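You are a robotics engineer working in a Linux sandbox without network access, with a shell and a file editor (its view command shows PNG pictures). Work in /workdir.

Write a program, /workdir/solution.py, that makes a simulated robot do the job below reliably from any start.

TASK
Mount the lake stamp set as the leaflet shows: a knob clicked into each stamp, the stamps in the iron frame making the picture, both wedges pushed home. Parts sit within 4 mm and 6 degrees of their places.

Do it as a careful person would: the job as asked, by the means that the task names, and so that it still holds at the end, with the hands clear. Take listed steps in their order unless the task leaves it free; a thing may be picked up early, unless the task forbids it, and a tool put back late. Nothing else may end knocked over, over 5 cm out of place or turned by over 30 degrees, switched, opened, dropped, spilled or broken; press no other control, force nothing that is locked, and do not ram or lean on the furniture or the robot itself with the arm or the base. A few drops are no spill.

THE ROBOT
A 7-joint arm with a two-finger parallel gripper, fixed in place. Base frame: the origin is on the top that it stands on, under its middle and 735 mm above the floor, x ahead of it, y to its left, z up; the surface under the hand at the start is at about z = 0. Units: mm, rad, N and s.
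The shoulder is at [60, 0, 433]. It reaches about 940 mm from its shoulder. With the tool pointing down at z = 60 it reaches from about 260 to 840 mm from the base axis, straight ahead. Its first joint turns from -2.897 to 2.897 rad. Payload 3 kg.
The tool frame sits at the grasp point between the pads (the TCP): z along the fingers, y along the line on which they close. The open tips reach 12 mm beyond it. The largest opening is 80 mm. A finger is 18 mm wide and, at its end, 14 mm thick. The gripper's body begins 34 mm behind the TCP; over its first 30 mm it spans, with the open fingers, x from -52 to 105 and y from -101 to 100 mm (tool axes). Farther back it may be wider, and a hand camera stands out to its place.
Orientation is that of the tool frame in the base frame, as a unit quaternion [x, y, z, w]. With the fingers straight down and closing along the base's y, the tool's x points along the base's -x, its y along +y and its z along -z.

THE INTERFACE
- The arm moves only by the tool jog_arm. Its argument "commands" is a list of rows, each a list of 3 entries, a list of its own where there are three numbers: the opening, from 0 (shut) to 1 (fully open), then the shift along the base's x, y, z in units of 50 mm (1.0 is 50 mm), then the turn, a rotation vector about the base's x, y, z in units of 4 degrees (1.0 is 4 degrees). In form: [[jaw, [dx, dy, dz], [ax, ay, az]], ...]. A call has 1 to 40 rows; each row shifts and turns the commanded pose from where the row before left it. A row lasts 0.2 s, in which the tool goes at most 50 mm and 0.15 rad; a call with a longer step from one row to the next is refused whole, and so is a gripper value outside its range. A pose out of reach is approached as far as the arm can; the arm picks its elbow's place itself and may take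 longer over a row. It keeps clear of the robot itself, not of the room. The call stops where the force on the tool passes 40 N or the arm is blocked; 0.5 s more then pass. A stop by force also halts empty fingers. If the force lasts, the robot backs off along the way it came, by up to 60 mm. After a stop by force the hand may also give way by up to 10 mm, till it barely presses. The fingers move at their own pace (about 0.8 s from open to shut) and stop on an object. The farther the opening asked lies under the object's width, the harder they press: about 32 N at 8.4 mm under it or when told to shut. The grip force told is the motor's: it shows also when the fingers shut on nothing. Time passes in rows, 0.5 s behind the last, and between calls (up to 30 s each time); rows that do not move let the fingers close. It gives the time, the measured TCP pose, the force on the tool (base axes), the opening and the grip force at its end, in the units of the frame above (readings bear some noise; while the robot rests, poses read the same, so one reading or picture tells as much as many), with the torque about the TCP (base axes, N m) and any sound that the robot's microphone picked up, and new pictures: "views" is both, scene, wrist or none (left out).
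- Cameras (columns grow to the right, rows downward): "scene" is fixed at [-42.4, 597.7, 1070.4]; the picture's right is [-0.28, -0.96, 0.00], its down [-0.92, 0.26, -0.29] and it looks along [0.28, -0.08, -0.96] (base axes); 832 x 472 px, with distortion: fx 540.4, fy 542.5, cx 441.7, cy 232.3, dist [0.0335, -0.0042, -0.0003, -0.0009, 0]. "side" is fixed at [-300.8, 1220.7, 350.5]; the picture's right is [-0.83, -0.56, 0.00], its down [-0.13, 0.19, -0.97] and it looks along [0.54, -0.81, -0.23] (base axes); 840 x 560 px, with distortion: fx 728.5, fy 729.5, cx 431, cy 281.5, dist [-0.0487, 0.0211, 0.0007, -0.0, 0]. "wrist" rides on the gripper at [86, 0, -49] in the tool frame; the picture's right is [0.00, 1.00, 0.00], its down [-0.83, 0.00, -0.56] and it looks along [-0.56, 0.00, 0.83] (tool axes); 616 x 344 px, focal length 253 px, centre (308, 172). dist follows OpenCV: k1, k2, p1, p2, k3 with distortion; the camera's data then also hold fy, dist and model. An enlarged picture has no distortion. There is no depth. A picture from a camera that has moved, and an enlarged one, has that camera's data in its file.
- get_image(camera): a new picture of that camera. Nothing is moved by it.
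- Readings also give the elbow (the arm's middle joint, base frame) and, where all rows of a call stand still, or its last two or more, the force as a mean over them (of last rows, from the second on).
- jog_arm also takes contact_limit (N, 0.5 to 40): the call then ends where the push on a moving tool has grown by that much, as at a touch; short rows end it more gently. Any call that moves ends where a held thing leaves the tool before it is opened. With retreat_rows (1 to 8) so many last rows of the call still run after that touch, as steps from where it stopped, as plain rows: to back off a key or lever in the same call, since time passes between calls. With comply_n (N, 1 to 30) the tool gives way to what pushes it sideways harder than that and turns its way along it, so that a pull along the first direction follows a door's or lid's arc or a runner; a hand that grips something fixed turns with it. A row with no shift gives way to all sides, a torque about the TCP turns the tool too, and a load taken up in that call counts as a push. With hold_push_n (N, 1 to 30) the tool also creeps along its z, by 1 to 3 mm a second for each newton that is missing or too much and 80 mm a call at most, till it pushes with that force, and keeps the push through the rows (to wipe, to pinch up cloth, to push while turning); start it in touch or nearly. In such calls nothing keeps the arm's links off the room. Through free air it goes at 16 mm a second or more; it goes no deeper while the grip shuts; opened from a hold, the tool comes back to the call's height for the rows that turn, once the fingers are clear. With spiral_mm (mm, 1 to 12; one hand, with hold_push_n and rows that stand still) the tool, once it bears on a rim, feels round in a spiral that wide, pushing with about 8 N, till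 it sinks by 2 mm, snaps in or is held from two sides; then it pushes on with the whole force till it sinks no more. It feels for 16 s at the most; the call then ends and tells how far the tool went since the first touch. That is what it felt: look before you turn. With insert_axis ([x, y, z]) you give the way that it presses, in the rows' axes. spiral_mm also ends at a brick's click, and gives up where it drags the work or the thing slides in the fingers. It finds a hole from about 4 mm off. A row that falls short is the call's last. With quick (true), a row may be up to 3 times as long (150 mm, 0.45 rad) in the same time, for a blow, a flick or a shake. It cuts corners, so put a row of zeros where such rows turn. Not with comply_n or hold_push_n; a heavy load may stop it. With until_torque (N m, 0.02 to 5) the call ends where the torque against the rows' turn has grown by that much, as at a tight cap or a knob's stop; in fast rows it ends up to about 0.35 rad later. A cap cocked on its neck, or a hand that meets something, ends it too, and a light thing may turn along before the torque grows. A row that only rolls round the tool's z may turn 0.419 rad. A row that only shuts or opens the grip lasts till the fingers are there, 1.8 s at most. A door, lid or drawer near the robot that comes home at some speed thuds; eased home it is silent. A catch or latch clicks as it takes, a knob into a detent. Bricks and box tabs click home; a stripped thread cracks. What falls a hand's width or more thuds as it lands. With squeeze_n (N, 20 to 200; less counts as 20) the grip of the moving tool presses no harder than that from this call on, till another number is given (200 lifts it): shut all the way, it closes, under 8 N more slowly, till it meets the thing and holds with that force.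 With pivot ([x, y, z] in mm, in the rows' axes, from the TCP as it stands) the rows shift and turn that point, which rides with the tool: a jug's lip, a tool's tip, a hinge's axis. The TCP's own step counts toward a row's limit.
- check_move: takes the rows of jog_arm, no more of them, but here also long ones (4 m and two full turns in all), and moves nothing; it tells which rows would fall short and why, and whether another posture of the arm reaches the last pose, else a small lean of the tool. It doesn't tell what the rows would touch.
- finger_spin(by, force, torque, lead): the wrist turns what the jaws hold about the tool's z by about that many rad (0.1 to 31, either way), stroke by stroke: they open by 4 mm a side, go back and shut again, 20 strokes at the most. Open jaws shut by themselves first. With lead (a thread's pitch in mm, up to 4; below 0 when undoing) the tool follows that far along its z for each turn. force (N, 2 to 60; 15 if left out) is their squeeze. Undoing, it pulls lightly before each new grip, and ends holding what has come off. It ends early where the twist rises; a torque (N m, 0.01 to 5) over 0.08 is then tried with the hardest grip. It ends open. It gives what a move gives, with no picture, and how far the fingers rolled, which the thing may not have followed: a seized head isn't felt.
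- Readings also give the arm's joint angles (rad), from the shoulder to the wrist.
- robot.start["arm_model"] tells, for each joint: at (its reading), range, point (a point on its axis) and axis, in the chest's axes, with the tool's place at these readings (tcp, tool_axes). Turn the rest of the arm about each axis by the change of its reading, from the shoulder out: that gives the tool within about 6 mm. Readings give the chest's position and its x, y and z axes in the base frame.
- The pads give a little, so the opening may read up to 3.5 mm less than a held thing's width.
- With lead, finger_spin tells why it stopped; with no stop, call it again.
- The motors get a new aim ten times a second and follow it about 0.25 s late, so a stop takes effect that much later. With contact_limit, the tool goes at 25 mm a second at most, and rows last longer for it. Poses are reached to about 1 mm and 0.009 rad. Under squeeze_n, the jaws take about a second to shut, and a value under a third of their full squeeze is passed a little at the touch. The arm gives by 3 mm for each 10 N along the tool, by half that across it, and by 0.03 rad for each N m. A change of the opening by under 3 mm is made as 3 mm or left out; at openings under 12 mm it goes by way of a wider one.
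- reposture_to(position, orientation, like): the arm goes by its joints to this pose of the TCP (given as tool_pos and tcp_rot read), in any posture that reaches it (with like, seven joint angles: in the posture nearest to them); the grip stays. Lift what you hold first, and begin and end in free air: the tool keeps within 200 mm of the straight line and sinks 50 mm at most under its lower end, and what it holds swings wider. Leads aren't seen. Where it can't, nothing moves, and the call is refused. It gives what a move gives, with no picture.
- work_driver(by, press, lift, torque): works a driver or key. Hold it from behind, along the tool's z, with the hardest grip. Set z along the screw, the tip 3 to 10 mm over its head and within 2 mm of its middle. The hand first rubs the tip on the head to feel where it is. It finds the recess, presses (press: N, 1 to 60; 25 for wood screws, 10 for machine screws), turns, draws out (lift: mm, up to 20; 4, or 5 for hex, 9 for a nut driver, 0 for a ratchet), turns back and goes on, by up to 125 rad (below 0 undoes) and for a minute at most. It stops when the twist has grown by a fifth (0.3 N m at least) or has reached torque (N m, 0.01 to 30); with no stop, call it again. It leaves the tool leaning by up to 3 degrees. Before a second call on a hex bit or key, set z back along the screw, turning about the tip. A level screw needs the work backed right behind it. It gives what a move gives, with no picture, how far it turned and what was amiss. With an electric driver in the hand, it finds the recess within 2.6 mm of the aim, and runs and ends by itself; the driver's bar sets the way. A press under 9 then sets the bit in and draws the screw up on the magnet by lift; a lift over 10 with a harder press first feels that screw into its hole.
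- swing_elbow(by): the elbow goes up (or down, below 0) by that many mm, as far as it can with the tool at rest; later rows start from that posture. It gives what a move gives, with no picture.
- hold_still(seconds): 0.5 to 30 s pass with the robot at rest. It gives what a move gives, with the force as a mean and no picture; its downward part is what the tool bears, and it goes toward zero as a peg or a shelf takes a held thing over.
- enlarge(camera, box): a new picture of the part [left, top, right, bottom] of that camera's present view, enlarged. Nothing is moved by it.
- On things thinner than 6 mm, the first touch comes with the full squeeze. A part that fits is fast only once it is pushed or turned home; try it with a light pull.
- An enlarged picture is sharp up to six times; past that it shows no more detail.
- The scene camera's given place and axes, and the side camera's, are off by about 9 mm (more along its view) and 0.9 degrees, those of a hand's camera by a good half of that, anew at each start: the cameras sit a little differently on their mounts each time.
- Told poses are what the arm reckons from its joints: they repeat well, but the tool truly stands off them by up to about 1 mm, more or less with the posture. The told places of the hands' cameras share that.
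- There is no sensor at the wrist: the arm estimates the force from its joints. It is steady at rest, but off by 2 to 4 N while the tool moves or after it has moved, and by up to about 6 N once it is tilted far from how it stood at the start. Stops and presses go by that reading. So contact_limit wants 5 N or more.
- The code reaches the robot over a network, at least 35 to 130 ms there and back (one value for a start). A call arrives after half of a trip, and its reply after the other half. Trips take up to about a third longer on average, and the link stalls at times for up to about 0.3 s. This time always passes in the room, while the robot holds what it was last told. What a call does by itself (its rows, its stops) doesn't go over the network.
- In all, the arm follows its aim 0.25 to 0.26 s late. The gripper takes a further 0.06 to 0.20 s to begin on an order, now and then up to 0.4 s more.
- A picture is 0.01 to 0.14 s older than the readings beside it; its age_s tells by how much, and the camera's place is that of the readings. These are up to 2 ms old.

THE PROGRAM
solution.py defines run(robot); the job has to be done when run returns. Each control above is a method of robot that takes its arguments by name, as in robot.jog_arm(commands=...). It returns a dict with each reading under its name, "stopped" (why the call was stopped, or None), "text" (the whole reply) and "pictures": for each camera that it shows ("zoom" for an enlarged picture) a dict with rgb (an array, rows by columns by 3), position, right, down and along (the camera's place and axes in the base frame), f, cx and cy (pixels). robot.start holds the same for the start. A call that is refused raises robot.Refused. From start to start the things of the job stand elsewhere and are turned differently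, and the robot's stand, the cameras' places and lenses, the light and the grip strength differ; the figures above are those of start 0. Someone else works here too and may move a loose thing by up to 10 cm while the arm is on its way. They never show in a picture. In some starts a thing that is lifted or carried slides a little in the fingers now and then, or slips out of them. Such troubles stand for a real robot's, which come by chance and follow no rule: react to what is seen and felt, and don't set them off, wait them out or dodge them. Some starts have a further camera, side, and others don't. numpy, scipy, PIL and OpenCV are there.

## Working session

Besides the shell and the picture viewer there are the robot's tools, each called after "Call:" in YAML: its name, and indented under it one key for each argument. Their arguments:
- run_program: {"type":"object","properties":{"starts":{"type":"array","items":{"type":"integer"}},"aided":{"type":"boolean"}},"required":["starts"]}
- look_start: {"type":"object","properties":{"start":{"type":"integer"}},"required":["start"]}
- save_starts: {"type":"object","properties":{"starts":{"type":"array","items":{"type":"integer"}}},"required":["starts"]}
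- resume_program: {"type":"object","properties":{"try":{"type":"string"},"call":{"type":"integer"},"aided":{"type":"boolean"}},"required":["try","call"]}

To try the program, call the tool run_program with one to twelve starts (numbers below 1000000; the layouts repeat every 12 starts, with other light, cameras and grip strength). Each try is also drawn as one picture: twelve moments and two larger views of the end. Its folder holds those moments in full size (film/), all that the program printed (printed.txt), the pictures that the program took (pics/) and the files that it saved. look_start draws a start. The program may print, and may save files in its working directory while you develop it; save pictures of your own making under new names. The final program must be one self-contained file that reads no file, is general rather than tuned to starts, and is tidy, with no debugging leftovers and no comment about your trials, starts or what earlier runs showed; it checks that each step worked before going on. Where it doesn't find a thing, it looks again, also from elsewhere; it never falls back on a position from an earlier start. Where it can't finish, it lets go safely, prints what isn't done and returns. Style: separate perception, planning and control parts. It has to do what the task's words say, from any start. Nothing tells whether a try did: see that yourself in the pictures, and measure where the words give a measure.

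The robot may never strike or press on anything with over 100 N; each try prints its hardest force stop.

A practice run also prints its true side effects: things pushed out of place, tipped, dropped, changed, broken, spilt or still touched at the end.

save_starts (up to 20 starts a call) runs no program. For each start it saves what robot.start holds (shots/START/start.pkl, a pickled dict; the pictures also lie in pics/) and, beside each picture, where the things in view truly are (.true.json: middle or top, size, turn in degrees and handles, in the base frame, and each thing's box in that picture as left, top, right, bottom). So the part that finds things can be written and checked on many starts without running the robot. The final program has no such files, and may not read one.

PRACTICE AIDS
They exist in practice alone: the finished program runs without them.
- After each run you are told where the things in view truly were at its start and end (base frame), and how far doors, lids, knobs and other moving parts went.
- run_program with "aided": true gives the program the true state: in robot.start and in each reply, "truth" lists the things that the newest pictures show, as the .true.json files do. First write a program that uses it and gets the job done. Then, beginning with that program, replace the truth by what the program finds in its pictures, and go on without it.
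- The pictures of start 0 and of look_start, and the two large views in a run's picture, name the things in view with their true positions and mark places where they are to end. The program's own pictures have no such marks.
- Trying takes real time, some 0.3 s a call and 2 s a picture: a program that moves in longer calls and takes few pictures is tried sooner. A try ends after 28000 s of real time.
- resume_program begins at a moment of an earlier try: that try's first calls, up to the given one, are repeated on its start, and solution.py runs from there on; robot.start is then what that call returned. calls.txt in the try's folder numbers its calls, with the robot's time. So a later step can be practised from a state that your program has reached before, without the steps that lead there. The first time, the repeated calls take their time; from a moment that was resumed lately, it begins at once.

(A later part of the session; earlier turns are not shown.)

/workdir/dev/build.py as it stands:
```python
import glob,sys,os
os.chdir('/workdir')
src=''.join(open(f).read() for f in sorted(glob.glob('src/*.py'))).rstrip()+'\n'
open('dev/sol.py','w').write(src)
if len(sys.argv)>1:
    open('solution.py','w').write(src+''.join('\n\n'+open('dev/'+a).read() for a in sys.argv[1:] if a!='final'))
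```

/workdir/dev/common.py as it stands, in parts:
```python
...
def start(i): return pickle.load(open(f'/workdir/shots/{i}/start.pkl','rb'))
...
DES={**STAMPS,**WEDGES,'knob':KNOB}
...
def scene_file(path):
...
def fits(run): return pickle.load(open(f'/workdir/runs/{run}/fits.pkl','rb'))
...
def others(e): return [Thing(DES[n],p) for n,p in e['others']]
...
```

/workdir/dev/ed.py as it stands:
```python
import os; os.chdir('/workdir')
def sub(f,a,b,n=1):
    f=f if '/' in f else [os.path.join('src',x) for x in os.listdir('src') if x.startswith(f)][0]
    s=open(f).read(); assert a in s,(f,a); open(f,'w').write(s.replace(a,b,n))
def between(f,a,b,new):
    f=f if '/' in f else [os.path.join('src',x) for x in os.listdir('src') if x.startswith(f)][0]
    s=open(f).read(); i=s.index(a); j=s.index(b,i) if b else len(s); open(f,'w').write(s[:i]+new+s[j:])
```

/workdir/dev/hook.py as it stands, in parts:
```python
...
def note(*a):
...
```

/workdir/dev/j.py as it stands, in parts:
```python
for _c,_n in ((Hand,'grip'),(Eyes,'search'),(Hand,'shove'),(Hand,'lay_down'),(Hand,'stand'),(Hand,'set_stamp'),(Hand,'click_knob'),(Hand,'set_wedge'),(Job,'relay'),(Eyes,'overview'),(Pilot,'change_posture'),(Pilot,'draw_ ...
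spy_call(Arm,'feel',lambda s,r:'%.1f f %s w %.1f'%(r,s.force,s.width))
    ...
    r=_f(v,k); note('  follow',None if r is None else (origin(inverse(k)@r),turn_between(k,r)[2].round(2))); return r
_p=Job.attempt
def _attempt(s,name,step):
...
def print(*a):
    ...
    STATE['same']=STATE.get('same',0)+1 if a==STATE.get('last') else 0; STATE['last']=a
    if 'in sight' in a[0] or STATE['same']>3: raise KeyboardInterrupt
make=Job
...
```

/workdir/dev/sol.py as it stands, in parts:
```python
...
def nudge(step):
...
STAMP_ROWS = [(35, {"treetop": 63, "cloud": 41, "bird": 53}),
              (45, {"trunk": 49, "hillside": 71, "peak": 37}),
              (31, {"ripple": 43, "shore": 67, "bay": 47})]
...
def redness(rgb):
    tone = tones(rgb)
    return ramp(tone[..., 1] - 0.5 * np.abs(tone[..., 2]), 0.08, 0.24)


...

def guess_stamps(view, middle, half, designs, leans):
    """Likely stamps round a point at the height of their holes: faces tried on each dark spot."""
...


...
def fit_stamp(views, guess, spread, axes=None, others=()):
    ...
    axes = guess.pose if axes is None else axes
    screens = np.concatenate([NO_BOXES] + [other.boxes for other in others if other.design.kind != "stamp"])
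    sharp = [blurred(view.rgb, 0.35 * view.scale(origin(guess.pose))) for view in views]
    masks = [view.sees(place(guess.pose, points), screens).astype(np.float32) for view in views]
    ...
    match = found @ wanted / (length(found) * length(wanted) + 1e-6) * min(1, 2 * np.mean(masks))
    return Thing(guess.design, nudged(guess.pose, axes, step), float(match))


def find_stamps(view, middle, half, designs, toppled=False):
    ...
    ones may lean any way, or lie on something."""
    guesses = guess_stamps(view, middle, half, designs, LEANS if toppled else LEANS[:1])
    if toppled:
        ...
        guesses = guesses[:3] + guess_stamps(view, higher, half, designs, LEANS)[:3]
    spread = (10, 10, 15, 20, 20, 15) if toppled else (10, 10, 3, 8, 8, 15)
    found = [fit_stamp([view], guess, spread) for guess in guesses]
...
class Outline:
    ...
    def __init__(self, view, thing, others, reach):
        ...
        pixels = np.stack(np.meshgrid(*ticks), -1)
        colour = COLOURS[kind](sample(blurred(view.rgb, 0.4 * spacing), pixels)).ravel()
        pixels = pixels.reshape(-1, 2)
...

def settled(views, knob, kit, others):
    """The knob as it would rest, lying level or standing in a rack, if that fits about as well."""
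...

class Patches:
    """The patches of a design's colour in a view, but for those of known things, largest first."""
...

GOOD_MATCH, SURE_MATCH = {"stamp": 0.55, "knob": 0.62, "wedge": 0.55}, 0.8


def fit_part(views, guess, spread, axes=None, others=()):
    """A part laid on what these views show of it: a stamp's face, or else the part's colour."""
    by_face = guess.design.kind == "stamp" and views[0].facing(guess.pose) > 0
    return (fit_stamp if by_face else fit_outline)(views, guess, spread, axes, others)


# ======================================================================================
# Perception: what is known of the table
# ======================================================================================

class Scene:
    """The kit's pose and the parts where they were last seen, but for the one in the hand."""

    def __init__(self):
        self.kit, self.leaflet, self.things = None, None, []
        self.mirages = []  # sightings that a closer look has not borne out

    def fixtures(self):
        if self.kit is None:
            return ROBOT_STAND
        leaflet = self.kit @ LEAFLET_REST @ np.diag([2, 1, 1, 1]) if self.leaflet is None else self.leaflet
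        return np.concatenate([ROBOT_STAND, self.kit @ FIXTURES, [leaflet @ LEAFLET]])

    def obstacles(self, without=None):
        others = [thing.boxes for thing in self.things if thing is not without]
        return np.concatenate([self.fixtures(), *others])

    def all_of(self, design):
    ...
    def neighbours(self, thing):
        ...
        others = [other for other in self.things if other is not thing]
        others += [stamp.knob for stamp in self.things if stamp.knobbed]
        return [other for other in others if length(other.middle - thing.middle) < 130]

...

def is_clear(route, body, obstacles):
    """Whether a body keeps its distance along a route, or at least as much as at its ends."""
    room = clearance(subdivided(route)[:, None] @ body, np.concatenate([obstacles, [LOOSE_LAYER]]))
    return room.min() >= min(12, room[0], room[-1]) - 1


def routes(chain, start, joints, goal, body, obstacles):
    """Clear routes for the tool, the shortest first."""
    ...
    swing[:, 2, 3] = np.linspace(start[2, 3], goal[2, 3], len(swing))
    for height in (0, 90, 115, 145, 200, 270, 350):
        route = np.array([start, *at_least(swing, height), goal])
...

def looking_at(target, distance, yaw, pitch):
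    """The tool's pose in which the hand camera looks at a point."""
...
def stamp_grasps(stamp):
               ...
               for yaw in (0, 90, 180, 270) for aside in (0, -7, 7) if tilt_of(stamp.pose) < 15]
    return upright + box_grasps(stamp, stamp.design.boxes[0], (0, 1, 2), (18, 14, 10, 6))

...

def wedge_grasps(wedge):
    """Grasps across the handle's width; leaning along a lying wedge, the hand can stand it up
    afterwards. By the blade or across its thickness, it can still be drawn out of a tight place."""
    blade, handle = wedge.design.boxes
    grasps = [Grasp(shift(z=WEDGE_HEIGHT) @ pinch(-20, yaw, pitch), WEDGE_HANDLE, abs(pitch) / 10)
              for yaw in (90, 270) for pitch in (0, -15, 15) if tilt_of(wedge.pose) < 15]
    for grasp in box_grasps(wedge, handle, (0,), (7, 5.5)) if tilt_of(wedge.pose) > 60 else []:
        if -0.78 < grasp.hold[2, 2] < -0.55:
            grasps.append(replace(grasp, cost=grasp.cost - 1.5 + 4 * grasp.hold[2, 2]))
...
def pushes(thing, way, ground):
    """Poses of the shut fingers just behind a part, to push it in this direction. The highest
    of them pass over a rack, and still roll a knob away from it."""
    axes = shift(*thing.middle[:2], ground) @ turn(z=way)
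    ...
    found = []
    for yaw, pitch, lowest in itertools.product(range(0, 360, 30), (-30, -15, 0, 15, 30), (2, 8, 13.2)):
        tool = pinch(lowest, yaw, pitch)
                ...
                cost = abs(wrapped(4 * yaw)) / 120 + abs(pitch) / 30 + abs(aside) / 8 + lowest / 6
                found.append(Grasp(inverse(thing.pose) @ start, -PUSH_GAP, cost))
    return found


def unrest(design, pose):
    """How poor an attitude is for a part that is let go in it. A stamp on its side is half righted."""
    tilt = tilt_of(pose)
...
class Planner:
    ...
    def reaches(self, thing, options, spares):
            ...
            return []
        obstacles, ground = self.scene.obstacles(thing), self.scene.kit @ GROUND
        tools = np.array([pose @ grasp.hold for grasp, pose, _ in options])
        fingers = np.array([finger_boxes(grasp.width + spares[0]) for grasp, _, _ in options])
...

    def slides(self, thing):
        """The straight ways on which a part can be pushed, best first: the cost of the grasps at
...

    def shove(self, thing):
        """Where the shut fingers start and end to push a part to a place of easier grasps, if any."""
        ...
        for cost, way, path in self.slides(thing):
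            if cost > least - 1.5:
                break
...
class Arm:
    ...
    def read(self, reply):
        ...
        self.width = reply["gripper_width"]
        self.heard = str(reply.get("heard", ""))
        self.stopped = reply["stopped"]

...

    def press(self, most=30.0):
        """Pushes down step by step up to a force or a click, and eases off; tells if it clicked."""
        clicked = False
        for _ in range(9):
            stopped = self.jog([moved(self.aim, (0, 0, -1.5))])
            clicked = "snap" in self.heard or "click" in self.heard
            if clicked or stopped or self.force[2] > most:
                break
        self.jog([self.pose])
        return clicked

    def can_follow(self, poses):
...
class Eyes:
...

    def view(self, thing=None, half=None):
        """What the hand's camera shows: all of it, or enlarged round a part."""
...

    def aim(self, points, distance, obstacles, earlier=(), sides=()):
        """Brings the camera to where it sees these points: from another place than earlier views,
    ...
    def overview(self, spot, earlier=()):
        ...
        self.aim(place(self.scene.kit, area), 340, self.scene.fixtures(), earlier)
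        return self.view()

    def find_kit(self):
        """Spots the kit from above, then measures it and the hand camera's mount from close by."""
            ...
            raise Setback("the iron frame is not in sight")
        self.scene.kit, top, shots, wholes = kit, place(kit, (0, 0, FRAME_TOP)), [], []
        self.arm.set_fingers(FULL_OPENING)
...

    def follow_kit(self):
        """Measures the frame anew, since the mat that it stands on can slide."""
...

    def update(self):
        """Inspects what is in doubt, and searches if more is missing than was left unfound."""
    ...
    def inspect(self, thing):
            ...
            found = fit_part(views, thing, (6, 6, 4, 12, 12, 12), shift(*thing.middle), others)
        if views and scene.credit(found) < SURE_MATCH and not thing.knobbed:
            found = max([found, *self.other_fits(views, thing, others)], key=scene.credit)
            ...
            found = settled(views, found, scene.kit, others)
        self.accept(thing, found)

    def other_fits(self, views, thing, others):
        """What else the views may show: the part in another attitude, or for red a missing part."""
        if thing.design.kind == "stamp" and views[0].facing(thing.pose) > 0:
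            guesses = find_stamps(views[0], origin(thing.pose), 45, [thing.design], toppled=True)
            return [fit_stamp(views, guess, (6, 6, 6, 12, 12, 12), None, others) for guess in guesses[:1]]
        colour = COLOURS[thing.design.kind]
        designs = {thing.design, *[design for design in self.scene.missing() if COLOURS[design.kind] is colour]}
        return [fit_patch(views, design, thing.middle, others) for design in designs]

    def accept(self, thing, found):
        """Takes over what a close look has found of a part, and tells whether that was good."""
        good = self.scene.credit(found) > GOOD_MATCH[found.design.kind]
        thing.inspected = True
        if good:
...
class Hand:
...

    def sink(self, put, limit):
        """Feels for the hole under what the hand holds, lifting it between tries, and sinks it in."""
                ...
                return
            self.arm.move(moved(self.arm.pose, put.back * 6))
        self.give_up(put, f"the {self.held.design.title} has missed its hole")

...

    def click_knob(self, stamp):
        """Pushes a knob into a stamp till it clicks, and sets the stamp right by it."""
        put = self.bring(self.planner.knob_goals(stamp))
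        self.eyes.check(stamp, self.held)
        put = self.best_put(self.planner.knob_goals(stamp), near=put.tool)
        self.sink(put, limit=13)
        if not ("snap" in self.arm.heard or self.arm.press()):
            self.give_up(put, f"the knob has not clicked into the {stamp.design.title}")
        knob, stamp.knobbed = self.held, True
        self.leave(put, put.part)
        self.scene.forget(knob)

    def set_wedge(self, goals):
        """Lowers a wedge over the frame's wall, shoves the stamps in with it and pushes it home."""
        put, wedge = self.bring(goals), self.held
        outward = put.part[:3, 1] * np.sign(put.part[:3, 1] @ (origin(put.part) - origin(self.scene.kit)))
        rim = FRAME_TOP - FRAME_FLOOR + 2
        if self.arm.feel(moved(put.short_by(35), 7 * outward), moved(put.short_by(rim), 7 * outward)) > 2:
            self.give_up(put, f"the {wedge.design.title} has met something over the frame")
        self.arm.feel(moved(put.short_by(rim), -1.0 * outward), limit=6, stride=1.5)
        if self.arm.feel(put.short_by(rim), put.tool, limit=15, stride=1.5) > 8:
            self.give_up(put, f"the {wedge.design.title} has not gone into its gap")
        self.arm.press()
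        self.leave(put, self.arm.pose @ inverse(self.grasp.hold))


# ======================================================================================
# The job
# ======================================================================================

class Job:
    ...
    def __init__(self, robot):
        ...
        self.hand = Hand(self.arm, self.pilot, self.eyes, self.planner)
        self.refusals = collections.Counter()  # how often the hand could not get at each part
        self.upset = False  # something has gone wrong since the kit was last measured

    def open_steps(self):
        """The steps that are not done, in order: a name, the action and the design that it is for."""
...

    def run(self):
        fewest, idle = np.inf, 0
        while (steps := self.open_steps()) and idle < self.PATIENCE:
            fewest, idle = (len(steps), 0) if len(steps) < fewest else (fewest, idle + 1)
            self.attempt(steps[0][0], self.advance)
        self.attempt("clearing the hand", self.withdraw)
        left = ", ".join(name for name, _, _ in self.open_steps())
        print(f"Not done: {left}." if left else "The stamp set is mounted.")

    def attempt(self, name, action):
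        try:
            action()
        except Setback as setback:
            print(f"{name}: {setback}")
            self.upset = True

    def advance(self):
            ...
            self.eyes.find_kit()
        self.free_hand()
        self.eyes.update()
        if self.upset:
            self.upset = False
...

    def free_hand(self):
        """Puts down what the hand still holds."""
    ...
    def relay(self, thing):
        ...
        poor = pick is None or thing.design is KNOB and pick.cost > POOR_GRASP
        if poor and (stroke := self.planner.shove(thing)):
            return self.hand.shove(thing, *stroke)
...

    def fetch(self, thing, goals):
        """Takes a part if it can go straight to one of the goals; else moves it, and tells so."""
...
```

```bash
cd /workdir/dev; cat > _e.py <<'E'
from ed import *
# --- settling
between('24','def settled(','class Patches','')
between('24','def fit_part(',None,'''def fit_part(views, guess, spread, axes=None, others=()):
    """A part laid on what these views show of it: a stamp's face, or else the part's colour."""
    by_face = guess.design.kind == "stamp" and views[0].facing(guess.pose) > 0
    return (fit_stamp if by_face else fit_outline)(views, guess, spread, axes, others)


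def resting_poses(thing, kit):
    """The poses near its own in which a part would rest level on the ground, or stand in a rack."""
    x, y, _ = thing.middle
    ground = ground_height(kit, thing.middle)
    if thing.design is not KNOB:
        axis = thing.pose[:3, np.abs(thing.pose[2, :3]).argmax()]
        twist = unit(np.cross(axis * np.sign(axis[2]), (0, 0, 1))) * np.degrees(np.arccos(min(1, abs(axis[2]))))
        level = replace(thing, pose=shift(x, y) @ turn(*twist) @ shift(*-thing.middle) @ thing.pose)
        return [moved(level.pose, (0, 0, ground - np.concatenate(level.hulls)[:, 2].min()))]
    if length(place(kit, RACK_HOLES) - origin(thing.pose)).min() < 15 and tilt_of(thing.pose) < 20:
        return [shift(x, y, kit[2, 3] + RACK_TOP) @ SEATED]
    return [lying_knob(x, y, ground, heading(thing.pose[:3, 2]), slope) for slope in (KNOB_SLOPE, 0)]


def settled(views, thing, kit, others):
    """The part as it would rest, if that fits the views about as well."""
    rests = [fit_part(views, replace(thing, pose=pose), LEVEL, shift(*thing.middle), others)
             for pose in resting_poses(thing, kit)]
    rest = max(rests, key=lambda rest: rest.match)
    return rest if rest.match > thing.match - 0.05 else thing
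''')
sub('24','''GOOD_MATCH, SURE_MATCH = {"stamp": 0.55, "knob": 0.62, "wedge": 0.55}, 0.8
''','''GOOD_MATCH, SURE_MATCH = {"stamp": 0.55, "knob": 0.62, "wedge": 0.55}, 0.8
LEVEL = (3, 3, 0.03, 0.03, 0.03, 6)  # the spread of a fit that keeps the height and the tilt
''')
# --- a stamp's own knob
sub('22','''    screens = np.concatenate([NO_BOXES] + [other.boxes for other in others if other.design.kind != "stamp"])
''','''    screens = np.concatenate([guess.boxes[1:]] + [other.boxes for other in others if other.design.kind != "stamp"])
''')
sub('22','''    return Thing(guess.design, nudged(guess.pose, axes, step), float(match))
''','''    return replace(guess, pose=nudged(guess.pose, axes, step), match=float(match))
''')
between('22','def guess_stamps(','    tone = tones(','''def dark_spots(view, middle, half):
    """What may be the holes of stamps, round a point at their height."""
    rgb, seen, points = view.plan(middle, half, PLAN_STEP)
    light = tones(blurred(rgb, 0.5))[..., 0]
    return points[peaks((blurred(light, 3.0) - blurred(light, 1.2) - 0.02) * seen, 7, int(8 + half / 7))]


def guess_stamps(view, holes, designs, leans):
    """Likely stamps with their holes near these points, the best first."""
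    middle = np.mean(holes, axis=0) if len(holes) else place(view.pose, (0, 0, 300))
''')
between('22','    guesses = guess_stamps(view, middle','    spread = (10','''    guesses = guess_stamps(view, dark_spots(view, middle, half), designs, LEANS if toppled else LEANS[:1])
    if toppled:
        higher = view.on_plane(view.project(middle), middle + (0, 0, 24))
        guesses = guesses[:3] + guess_stamps(view, dark_spots(view, higher, half), designs, LEANS)[:3]
''')
sub('22','''    middle = np.mean(holes, axis=0) if len(holes) else place(view.pose, (0, 0, 300))
    tone = tones(blurred(view.rgb, 1.3 * view.scale(middle))) * TONE_WEIGHTS
''','''    if not len(holes):
        return []
    tone = tones(blurred(view.rgb, 1.3 * view.scale(holes.mean(0)))) * TONE_WEIGHTS
''')
sub('30','''        others += [stamp.knob for stamp in self.things if stamp.knobbed]
''','''        others += [stamp.knob for stamp in others if stamp.knobbed]
''')
between('64','    def follow_kit(self):','    def update(self):','''    def review_frame(self):
        """Measures the frame anew, since the mat that it stands on can slide, and the parts in it."""
        scene, top, views = self.scene, place(self.scene.kit, (0, 0, FRAME_TOP)), []
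        rim = place(scene.kit, rim_points(*FRAME_OUTER, spacing=60)[0]) + (0, 0, 1)
        self.arm.set_fingers(FULL_OPENING)
        for _ in range(2):
            self.aim(rim, 220, scene.obstacles(), views)
            views.append(self.screened(self.picture(top, 115)))
        kit = follow_frame([replace_screens(view) for view in views], scene.kit)
        if kit is not None and separation(kit, scene.kit) > 1.2:
            scene.follow(kit)
        for thing in filter(scene.is_mounted, scene.things):
            found = fit_part(views, thing, LEVEL, shift(*thing.middle), scene.neighbours(thing))
            thing.inspected = found.match > GOOD_MATCH[thing.design.kind] and separation(found.pose, thing.pose) < 2.5
        self.inspect_new()

'''.replace("[replace_screens(view) for view in views]","views"))
between('64','    def view(self, thing=None','    def aim(self','''    def screened(self, picture):
        """A picture just taken, with the fingers and the fixtures that hide a part of it."""
        screens = [self.arm.pose @ finger_boxes(self.arm.width), self.scene.fixtures()]
        return View(picture, self.arm.pose @ self.camera, np.concatenate(screens))

    def view(self, thing):
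        """What the hand's camera shows round a part."""
        return self.screened(self.picture(thing.middle, max(40, 0.55 * thing.design.size[0] + 12)))

''')
sub('64','''        return self.view()
''','''        return self.screened(self.arm.picture())
''')
between('64','    def find_kit(self):','        self.scene.kit, top, shots','''    def spot_kit(self):
        """The kit's rough pose from above; if need be, the hand goes aside and looks as well."""
        for bearing in (None, 0, -60, 80):
            if bearing is not None:
                self.pilot.travel(turn(z=bearing) @ shift(400, 0, 400) @ DOWN)
            for camera in ("scene", "wrist"):
                kit, score = spot_kit(View(self.arm.picture(camera)))
                if score > 0.45:
                    return kit
        raise Setback("the iron frame is not in sight")

    def find_kit(self):
        """Spots the kit, then measures it and the hand camera's mount from close by."""
        kit = self.spot_kit()
''')
between('64','        if views and scene.credit(found) < SURE','        self.accept(thing, found)','''            if scene.credit(found) < SURE_MATCH:
                found = max([found, *self.other_fits(views, thing, others)], key=scene.credit)
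            found = settled(views, found, scene.kit, others)
''')
between('64','    def other_fits(','        colour = COLOURS','''    def other_fits(self, views, thing, others):
        """What else the views may show: the part in another attitude, or for red a missing part."""
        if thing.knobbed:
            guesses = guess_stamps(views[0], origin(thing.pose) + 3 * plan_grid(5), [thing.design], LEANS[:1])
        elif thing.design.kind == "stamp" and views[0].facing(thing.pose) > 0:
            guesses = find_stamps(views[0], origin(thing.pose), 45, [thing.design], toppled=True)
        else:
            colour = COLOURS[thing.design.kind]
            designs = {thing.design, *[design for design in self.scene.missing() if COLOURS[design.kind] is colour]}
            return [fit_patch(views, design, thing.middle, others) for design in designs]
        return [fit_stamp(views, replace(thing, pose=guess.pose), (6, 6, 6, 12, 12, 12), None, others)
                for guess in guesses[:1]]
XXX''')
between('64','XXX','\n    def accept(','')
# --- routes
sub('42','room.min() >= min(12, room[0], room[-1]) - 1','room.min() >= min(room[0], room[-1]) - 1')
# --- grasps
sub('44','(0, 1, 2), (18, 14, 10, 6))','(0, 1, 2), (18, 14, 10, 6, 4))')
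between('44','def wedge_grasps(','    for grasp in box_grasps(wedge, handle, (0,)','''def wedge_grasps(wedge):
    """A standing wedge is best held by its faces, which sets it straight. Leaning along a lying
    one, the hand can stand it up afterwards; by the blade, it can still be drawn out of a tight place."""
    blade, handle = wedge.design.boxes
    grasps = [Grasp(shift(z=WEDGE_HEIGHT) @ pinch(-depth, yaw, pitch), width, cost + abs(pitch) / 15)
              for width, depth, yaws, cost in ((WEDGE_THICKNESS, 12, (0, 180), 0), (WEDGE_HANDLE, 20, (90, 270), 1.9))
              for yaw in yaws for pitch in (0, -12, 12) if tilt_of(wedge.pose) < 15]
''')
sub('44','(-30, -15, 0, 15, 30), (2, 8, 13.2)):','(-30, -15, 0, 15, 30), (2, 8, 13.2, 16.5)):')
sub('44','''The highest
    of them pass over a rack, and still roll a knob away from it."""''','''The highest
    of them pass over a rack or the frame's wall."""''')
sub('44','    def slides(self, thing):','    def slides_out(self, thing):')
between('44','    def shove(self, thing):','            if cost > least','''    def slides_home(self, thing):
        """The same for a stamp that lies near its place: along each of the kit's axes."""
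        if thing.design.kind != "stamp":
            return []
        offset, twist = self.scene.offset(thing)
        if length(offset) > 30 or abs(twist[2]) > 20 or length(twist[:2]) > 35:
            return []
        slew = np.radians(abs(twist[2])) * np.array(thing.design.size[::-1]) / 2
        steps = np.diag((self.free_corner(thing.design) - offset)[:2] + slew * (-1, 1)) @ self.scene.kit[:3, :2].T
        return [(-length(step), heading(step), np.array([shift(*part) for part in np.linspace(0, step + 3 * unit(step), 5)]))
                for step in sorted(steps, key=length, reverse=True) if length(step) > 1.5]

    def stroke(self, thing, slides):
        """Where the shut fingers start and end to push a part on the best of these ways, if any."""
        best, least = None, np.inf
        for cost, way, path in slides:
''')
sub('44','''        obstacles, ground = self.scene.obstacles(thing), self.scene.kit @ GROUND
        tools =''','''        obstacles, ground = self.scene.obstacles(thing), self.scene.kit @ GROUND
        tools =''')
sub('44','''                found.append(Grasp(inverse(thing.pose) @ start, -PUSH_GAP, cost))
    return found
''','''                found.append(Grasp(inverse(thing.pose) @ start, -PUSH_GAP, cost))
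    if not thing.knobbed:
        return found
    hands = np.array([thing.pose @ push.hold @ np.concatenate([HAND, finger_boxes(0)]) for push in found])
    return [push for push, room in zip(found, clearance(hands, thing.knob.boxes)) if room > 4]
''')
# --- hand
sub('60','''    def press(self, most=30.0):
        """Pushes down step by step up to a force or a click, and eases off; tells if it clicked."""
        clicked = False
        for _ in range(9):
            stopped = self.jog([moved(self.aim, (0, 0, -1.5))])
            clicked = "snap" in self.heard or "click" in self.heard
            if clicked or stopped or self.force[2] > most:
                break
        self.jog([self.pose])
        return clicked
''','''    def press(self, most):
        """Pushes down step by step up to a force or a click, and eases off; tells if it clicked."""
        for _ in range(int(most / 4)):
            if self.clicked or self.force[2] > most or self.jog([moved(self.aim, (0, 0, -1.5))]):
                break
        clicked = self.clicked
        self.jog([self.pose])
        return clicked
''')
sub('60','''        self.heard = str(reply.get("heard", ""))
''','''        self.clicked = any(sound in str(reply.get("heard")) for sound in ("snap", "click"))
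''')
between('66','    def click_knob(self','    def set_wedge(','''    def click_knob(self, stamp):
        """Pushes a knob into a stamp till it clicks; with the fingertips, if it slides in the grip."""
        put, knob = self.bring(self.planner.knob_goals(stamp)), self.held
        self.eyes.check(stamp, knob)
        put = self.best_put(self.planner.knob_goals(stamp), near=put.tool)
        self.sink(put, limit=13)
        clicked = self.arm.press(28)
        self.leave(put, put.part)
        if not clicked:
            top = moved(put.tool, (0, 0, place(put.part, (0, 0, KNOB_LENGTH))[2] + FINGER_TIP - put.tool[2, 3]))
            self.arm.set_fingers(0)
            self.arm.feel(moved(top, (0, 0, 12)), top, stride=1.5)
            clicked = self.arm.press(30)
            self.arm.move(put.short_by(), stride=15)
        if not clicked:
            raise Setback(f"the knob has not clicked into the {stamp.design.title}")
        stamp.knobbed = True
        self.scene.forget(knob)

''')
between('66','    def set_wedge(',None,'''    def set_wedge(self, goals):
        """Lowers a wedge over the frame's wall, shoves the stamps in with it and pushes it home."""
        put, wedge = self.bring(goals), self.held
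        along, across = put.part[:3, 0], put.part[:3, 1]
        outward = across * np.sign(across @ (origin(put.part) - origin(self.scene.kit)))
        rim = FRAME_TOP - FRAME_FLOOR + 2
        if self.arm.feel(moved(put.short_by(35), 7 * outward), moved(put.short_by(rim), 7 * outward)) > 2.5:
            self.give_up(put, f"the {wedge.design.title} has met something over the frame")
        for inward, aside in ((0, 0), (1.5, 0), (0, 2), (0, -2), (3, 0), (-2, 0), (4.5, 0)):
            seat = moved(put.tool, aside * along - inward * outward)
            self.arm.feel(moved(seat, put.back * rim - outward), limit=7, stride=1.5)
            if self.arm.feel(moved(seat, put.back * rim), seat, limit=12, stride=1.5) < 8:
                self.arm.press(20)
                return self.leave(put, self.arm.pose @ inverse(self.grasp.hold))
            self.arm.jog([moved(seat, put.back * rim)])
        self.give_up(put, f"the {wedge.design.title} has not gone into its gap")
''')
sub('66','            self.arm.move(moved(self.arm.pose, put.back * 6))\n','            self.arm.jog([moved(self.arm.pose, put.back * 6)])\n')
# --- job
sub('80','''        self.refusals = collections.Counter()  # how often the hand could not get at each part
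        self.upset = False  # something has gone wrong since the kit was last measured
''','''        self.refusals = collections.Counter()  # how often the hand could not get at each part
        self.nudges = collections.Counter()  # how often each stamp has been pushed in the frame
        self.reviewed_for = self.set_stamp  # the action before which the frame was last found in order
''')
sub('80','            self.upset = True\n','            self.reviewed_for = None\n')
between('80','    def run(self):','    def attempt(','''    def run(self):
        fewest, idle = np.inf, 0
        while (self.open_steps() or self.reviewed_for != self.withdraw) and idle < self.PATIENCE:
            steps = self.open_steps()
            fewest, idle = (len(steps), 0) if len(steps) < fewest else (fewest, idle + 1)
            self.attempt(steps[0][0] if steps else "last look", self.advance)
        self.attempt("clearing the hand", self.withdraw)
        left = ", ".join(name for name, _, _ in self.open_steps())
        print(f"Not done: {left}." if left else "The stamp set is mounted.")

''')
between('80','        if self.upset:','    def free_hand(','''        upcoming = [action for _, action, _ in self.open_steps()] + [self.withdraw]
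        if self.reviewed_for != upcoming[0]:
            self.eyes.review_frame()
            self.eyes.update()
            self.reviewed_for = upcoming[0]
        for _, action, design in self.open_steps()[:1]:
            if not any(self.nudge(thing) for thing in self.scene.strays()):
                strays = [thing for thing in self.scene.strays() if thing.design is not design]
                self.relay(self.easiest(strays)) if strays else action(design)
        self.eyes.inspect_new()

''')
sub('80','''        if poor and (stroke := self.planner.shove(thing)):''','''        if poor and (stroke := self.planner.stroke(thing, self.planner.slides_out(thing))):''')
sub('80','''    def fetch(self''','''    def nudge(self, thing):
        """Pushes a stamp that lies near its place towards it; tells whether there was a way to."""
        stroke = self.nudges[thing] < 3 and self.planner.stroke(thing, self.planner.slides_home(thing))
        if stroke:
            self.nudges[thing] += 1
            self.reviewed_for = None
            self.hand.shove(thing, *stroke)
        return bool(stroke)

    def fetch(self''')
sub('80','''        self.free_hand()
        self.arm.move(at_least(self.arm.pose, 200))''','''        self.attempt("putting down", self.free_hand)
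        if self.hand.held is not None:
            self.hand.let_go()
        self.arm.move(at_least(self.arm.pose, 200))''')
sub('66','''    def sink(self''','''    def let_go(self):
        """The last resort: lowers the part where it is till it touches, and opens the fingers."""
        self.arm.feel(moved(self.arm.pose, (0, 0, -self.arm.pose[2, 3])), limit=6)
        self.arm.set_fingers(self.arm.width + 2 * RELEASE_GAP)
        self.hold()

    def sink(self''')
sub('dev/j.py',"(Eyes,'search'),","(Eyes,'search'),(Eyes,'review_frame'),")
E
python3 _e.py; python3 build.py hook.py j.py; grep -n "frame_edges" -A14 ../src/21_frame.py | sed -n 1,24p; grep -n "sees(" ../src/21_frame.py ../src/20_view.py; python3 -m pyflakes sol.py 2>&1 | head
```

```text
51:def frame_edges(view, kit):
52-    """Points on the frame's edges that stand out in this view, and the way to their warm side."""
53-    outer, outward = rim_points(*FRAME_OUTER)
54-    camera = place(inverse(kit), origin(view.pose))
55-    wall = (FRAME_OUTER[1] - FRAME_MOUTH[1]) / 2
56-    brass, off_brass = rim_points(BRASS_WIDTH, wall, (wall - FRAME_OUTER[1]) / 2, 5.0)
57-    away = ((camera - outer) * outward).sum(1) < 0
58-    points, normals = np.vstack([outer[away], brass]), np.vstack([outward[away], -off_brass])
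59-    keep = (points[:, 1] > -71) | (np.abs(points[:, 0]) > 34)
60-    return points[keep], normals[keep]
61-
62-
63-def pad_edges():
64-    """Points on the edges of the open fingers' dark pads, and the way to their light side."""
65-    tip = [((9, y, PAD_TIP), (0, 0, 1)) for y in np.linspace(43, 47, 6)]
--
140:            edges = Edges(view, image, now_kit, *frame_edges(view, now_kit), (0, 0, 1), reach, slide)
141-            rims.append((edges, tool))
142-        if stage >= 3:
143-            view = View(steady, camera)
144-            pads.append(Edges(view, view.rgb.mean(-1), np.eye(4), *pad_edges(), (1, 0, 0), reach))
145-        fit = least_squares(misses, x, loss="soft_l1" if stage < 5 else "cauchy", f_scale=reach / 2)
146-        x = fit.x
147-    found = (np.abs(fit.fun[len(x):]) < 0.8).sum()
../src/20_view.py:40:    def sees(self, points, screens=NO_BOXES):
../src/20_view.py:67:        return sample(sharp, pixels), self.sees(points), points
python3.13: No module named pyflakes
```

```bash
cd /workdir/dev; cat > _e.py <<'E'
from ed import *
between('42','def is_clear(','def routes(','''def is_clear(route, body, obstacles, margin=12):
    """Whether a body keeps a distance along a route, or at least as much as at its ends."""
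    room = clearance(subdivided(route)[:, None] @ body, np.concatenate([obstacles, [LOOSE_LAYER]]), 30.0)
    return room.min() >= min(margin, room[0], room[-1]) - 1


''')
between('42','    for height in (0, 90','def looking_at','''    for height, margin in ((0, 25), (90, 25), (105, 25), (125, 25), (145, 12), (200, 12), (270, 12), (350, 12), (0, 12)):
        route = np.array([start, *at_least(swing, height), goal])
        if is_clear(route, body, obstacles, margin):
            yield list(route[1:])


''')
sub('80','''        except Setback as setback:''','''        except (Setback, self.arm.robot.Refused) as setback:''')
E
python3 _e.py; python3 build.py hook.py j.py; cat > t.py <<'E'
from common import *
sc=scene_file('/workdir/runs/025_start7/end.pkl'); pl=Planner(Chain(start(7)),sc); ik=inverse(sc.kit)
b=sc.all_of(STAMPS['bay'])[0]
def show(t):
    t0=time.time(); S=pl.slides_home(t); s=pl.stroke(t,S); print(t.design.name,[(round(c,1),round(w)) for c,w,_ in S],s and (place(ik,origin(s[0].tool)).round(1),place(ik,origin(s[1].tool)).round(1),round(180-tilt_of(s[0].tool)),round(s[0].cost,1)),round(time.time()-t0,1))
show(b)
b.pose=sc.kit@shift(7,0)@b.design.home; show(b)
b.pose=sc.kit@shift(1,-2)@b.design.home@turn(z=6); show(b)
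sc=scene_file('/workdir/runs/025_start4/scene24.pkl'); pl=Planner(Chain(start(4)),sc); ik=inverse(sc.kit)
t=sc.all_of(STAMPS['trunk'])[0]; t.pose=sc.kit@shift(0,-14)@t.design.home; print(t.knobbed); show(t)
# knobbed stamp displaced in the pictures
F=fits('025_start4'); e=F[67]; V=views(e); t=Thing(STAMPS['hillside'],moved(e['pose'],(14,9,0)),1,True,True)
g=guess_stamps(V[0],origin(t.pose)+3*plan_grid(5),[t.design],LEANS[:1]); print(origin(g[0].pose)-origin(e['pose']),g[0].match)
# wedges
sc=scene_file('/workdir/runs/025_start9/end.pkl'); pl=Planner(Chain(start(9)),sc); ik=inverse(sc.kit)
for n,d in WEDGES.items():
    w=sc.all_of(d)[0]; w.pose=sc.kit@WEDGE_RESTS[n]
for n,d in WEDGES.items():
    w=sc.all_of(d)[0]; p=pl.direct_pick(w,pl.wedge_goals(d)); q=pl.puts(w,p.grasp,pl.wedge_goals(d))[0]; print(n,p.cost,p.grasp.width,p.opening,q.cost,origin(ik@q.tool)); w.pose=sc.kit@d.home
F=[e for e in fits('025_start6') if e['name'] in WEDGES and e['who']=='inspect']; sc=scene_file('/workdir/runs/025_start6/end.pkl')
for e in F:
    t=Thing(DES[e['name']],e['pose'],e['match']); r=settled(views(e),t,sc.kit,others(e)); print(e['name'],round(t.match,2),round(r.match,2),r is not t,r.middle-e['truth']['centre'])
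E
python3 t.py; python3 plan.py 0 16 17
```

```text
bay [(np.float64(-4.0), 0)] (array([ 52.6, -70.6,  39.5]), array([ 52.6, -63.6,  39.5]), 0, np.float64(4.8)) 0.4
bay [(np.float64(-6.8), 90), (np.float64(-2.4), 180)] (array([ 94.2, -36.8,  39.5]), array([ 84.4, -36.7,  39.5]), 0, np.float64(4.8)) 0.3
bay [(np.float64(-2.4), 90), (np.float64(-2.1), 0)] (array([ 86.3, -38.8,  41.4]), array([ 80.9, -38.8,  41.4]), 15, np.float64(4.5)) 0.7
True
trunk [(np.float64(-13.9), 0)] (array([-59.2, -49. ,  26.9]), array([-59.2, -32.1,  26.9]), 15, np.float64(1.9)) 0.3
[ 0. -1.  0.] 0.72022676
short 0.8212286985459883 8.0 22.0 1.229423079135211 [80.   4.2 77. ]
long 0.7500000020810924 8.0 22.0 1.200000002025251 [ -0. -57.  77.]
short 0.83 0.83 False [-0.12 -0.32 -1.36]
long 0.83 0.83 False [ 0.78 -1.43 -1.57]
short 0.82 0.81 True [0.06 0.06 0.79]
long 0.77 0.74 True [-0.66 -0.69  0.77]
long 0.76 0.72 True [-0.58 -0.31  0.77]
long 0.86 0.86 False [-0.05 -0.45 -1.1 ]
long 0.77 0.74 True [-0.17  0.34  0.79]
0 tree6 bird8 D D D peak6 r3/10/19 r4/10/19 r4/10/17 ripp3 shor1 r5/30/21 r6/39/29 r7/39/23 [8, 8] 42
16 D r1/0/17 D r2/0/17 r4/20/20 r7/30/20 ripp7 shor6 bay6 r7/68/41 NONE[-228.   96.] r5/0/12 [6, 8] 41
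17 clou7 bird7 r1/0/17 D r3/10/19 peak2 r4/0/17 D r4/0/12 r5/81/42 r6/77/41 r7/68/41 [8, 8] 65
```

```bash
cd /workdir/dev; cat > _e.py <<'E'
from ed import *
sub('24','''    """The part as it would rest, if that fits the views about as well."""''','''    """The part as it would rest, if that fits the views about as well. A wedge's outline tells
    its height only to a few mm."""''')
sub('24','''    return rest if rest.match > thing.match - 0.05 else thing
''','''    alike = thing.design.kind == "wedge" and abs(rest.middle[2] - thing.middle[2]) < 4 and tilt_of(thing.pose) < 6
    return rest if alike or rest.match > thing.match - 0.05 else thing
''')
sub('dev/j.py',"_p=Job.attempt","_n=Job.nudge\ndef _nudge(s,t):\n    note('nudge?',t.design.name,*(s.scene.offset(t) if t.design is not KNOB else ())); return _n(s,t)\nJob.nudge=_nudge\n_p=Job.attempt")
sub('dev/j.py',"    if 'in sight' in a[0] or STATE['same']>3: raise KeyboardInterrupt","    if 'in sight' in a[0] and STATE['same'] or STATE['same']>3: raise KeyboardInterrupt")
E
python3 _e.py; python3 build.py hook.py j.py; python3 t.py | tail -7
```

```text
short 0.83 0.75 True [-0.11 -0.51  0.72]
long 0.83 0.77 True [ 0.39 -0.8   0.75]
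short 0.82 0.81 True [0.06 0.06 0.79]
long 0.77 0.74 True [-0.66 -0.69  0.77]
long 0.76 0.72 True [-0.58 -0.31  0.77]
long 0.86 0.76 True [ 0.06 -0.55  0.76]
long 0.77 0.74 True [-0.17  0.34  0.79]
```

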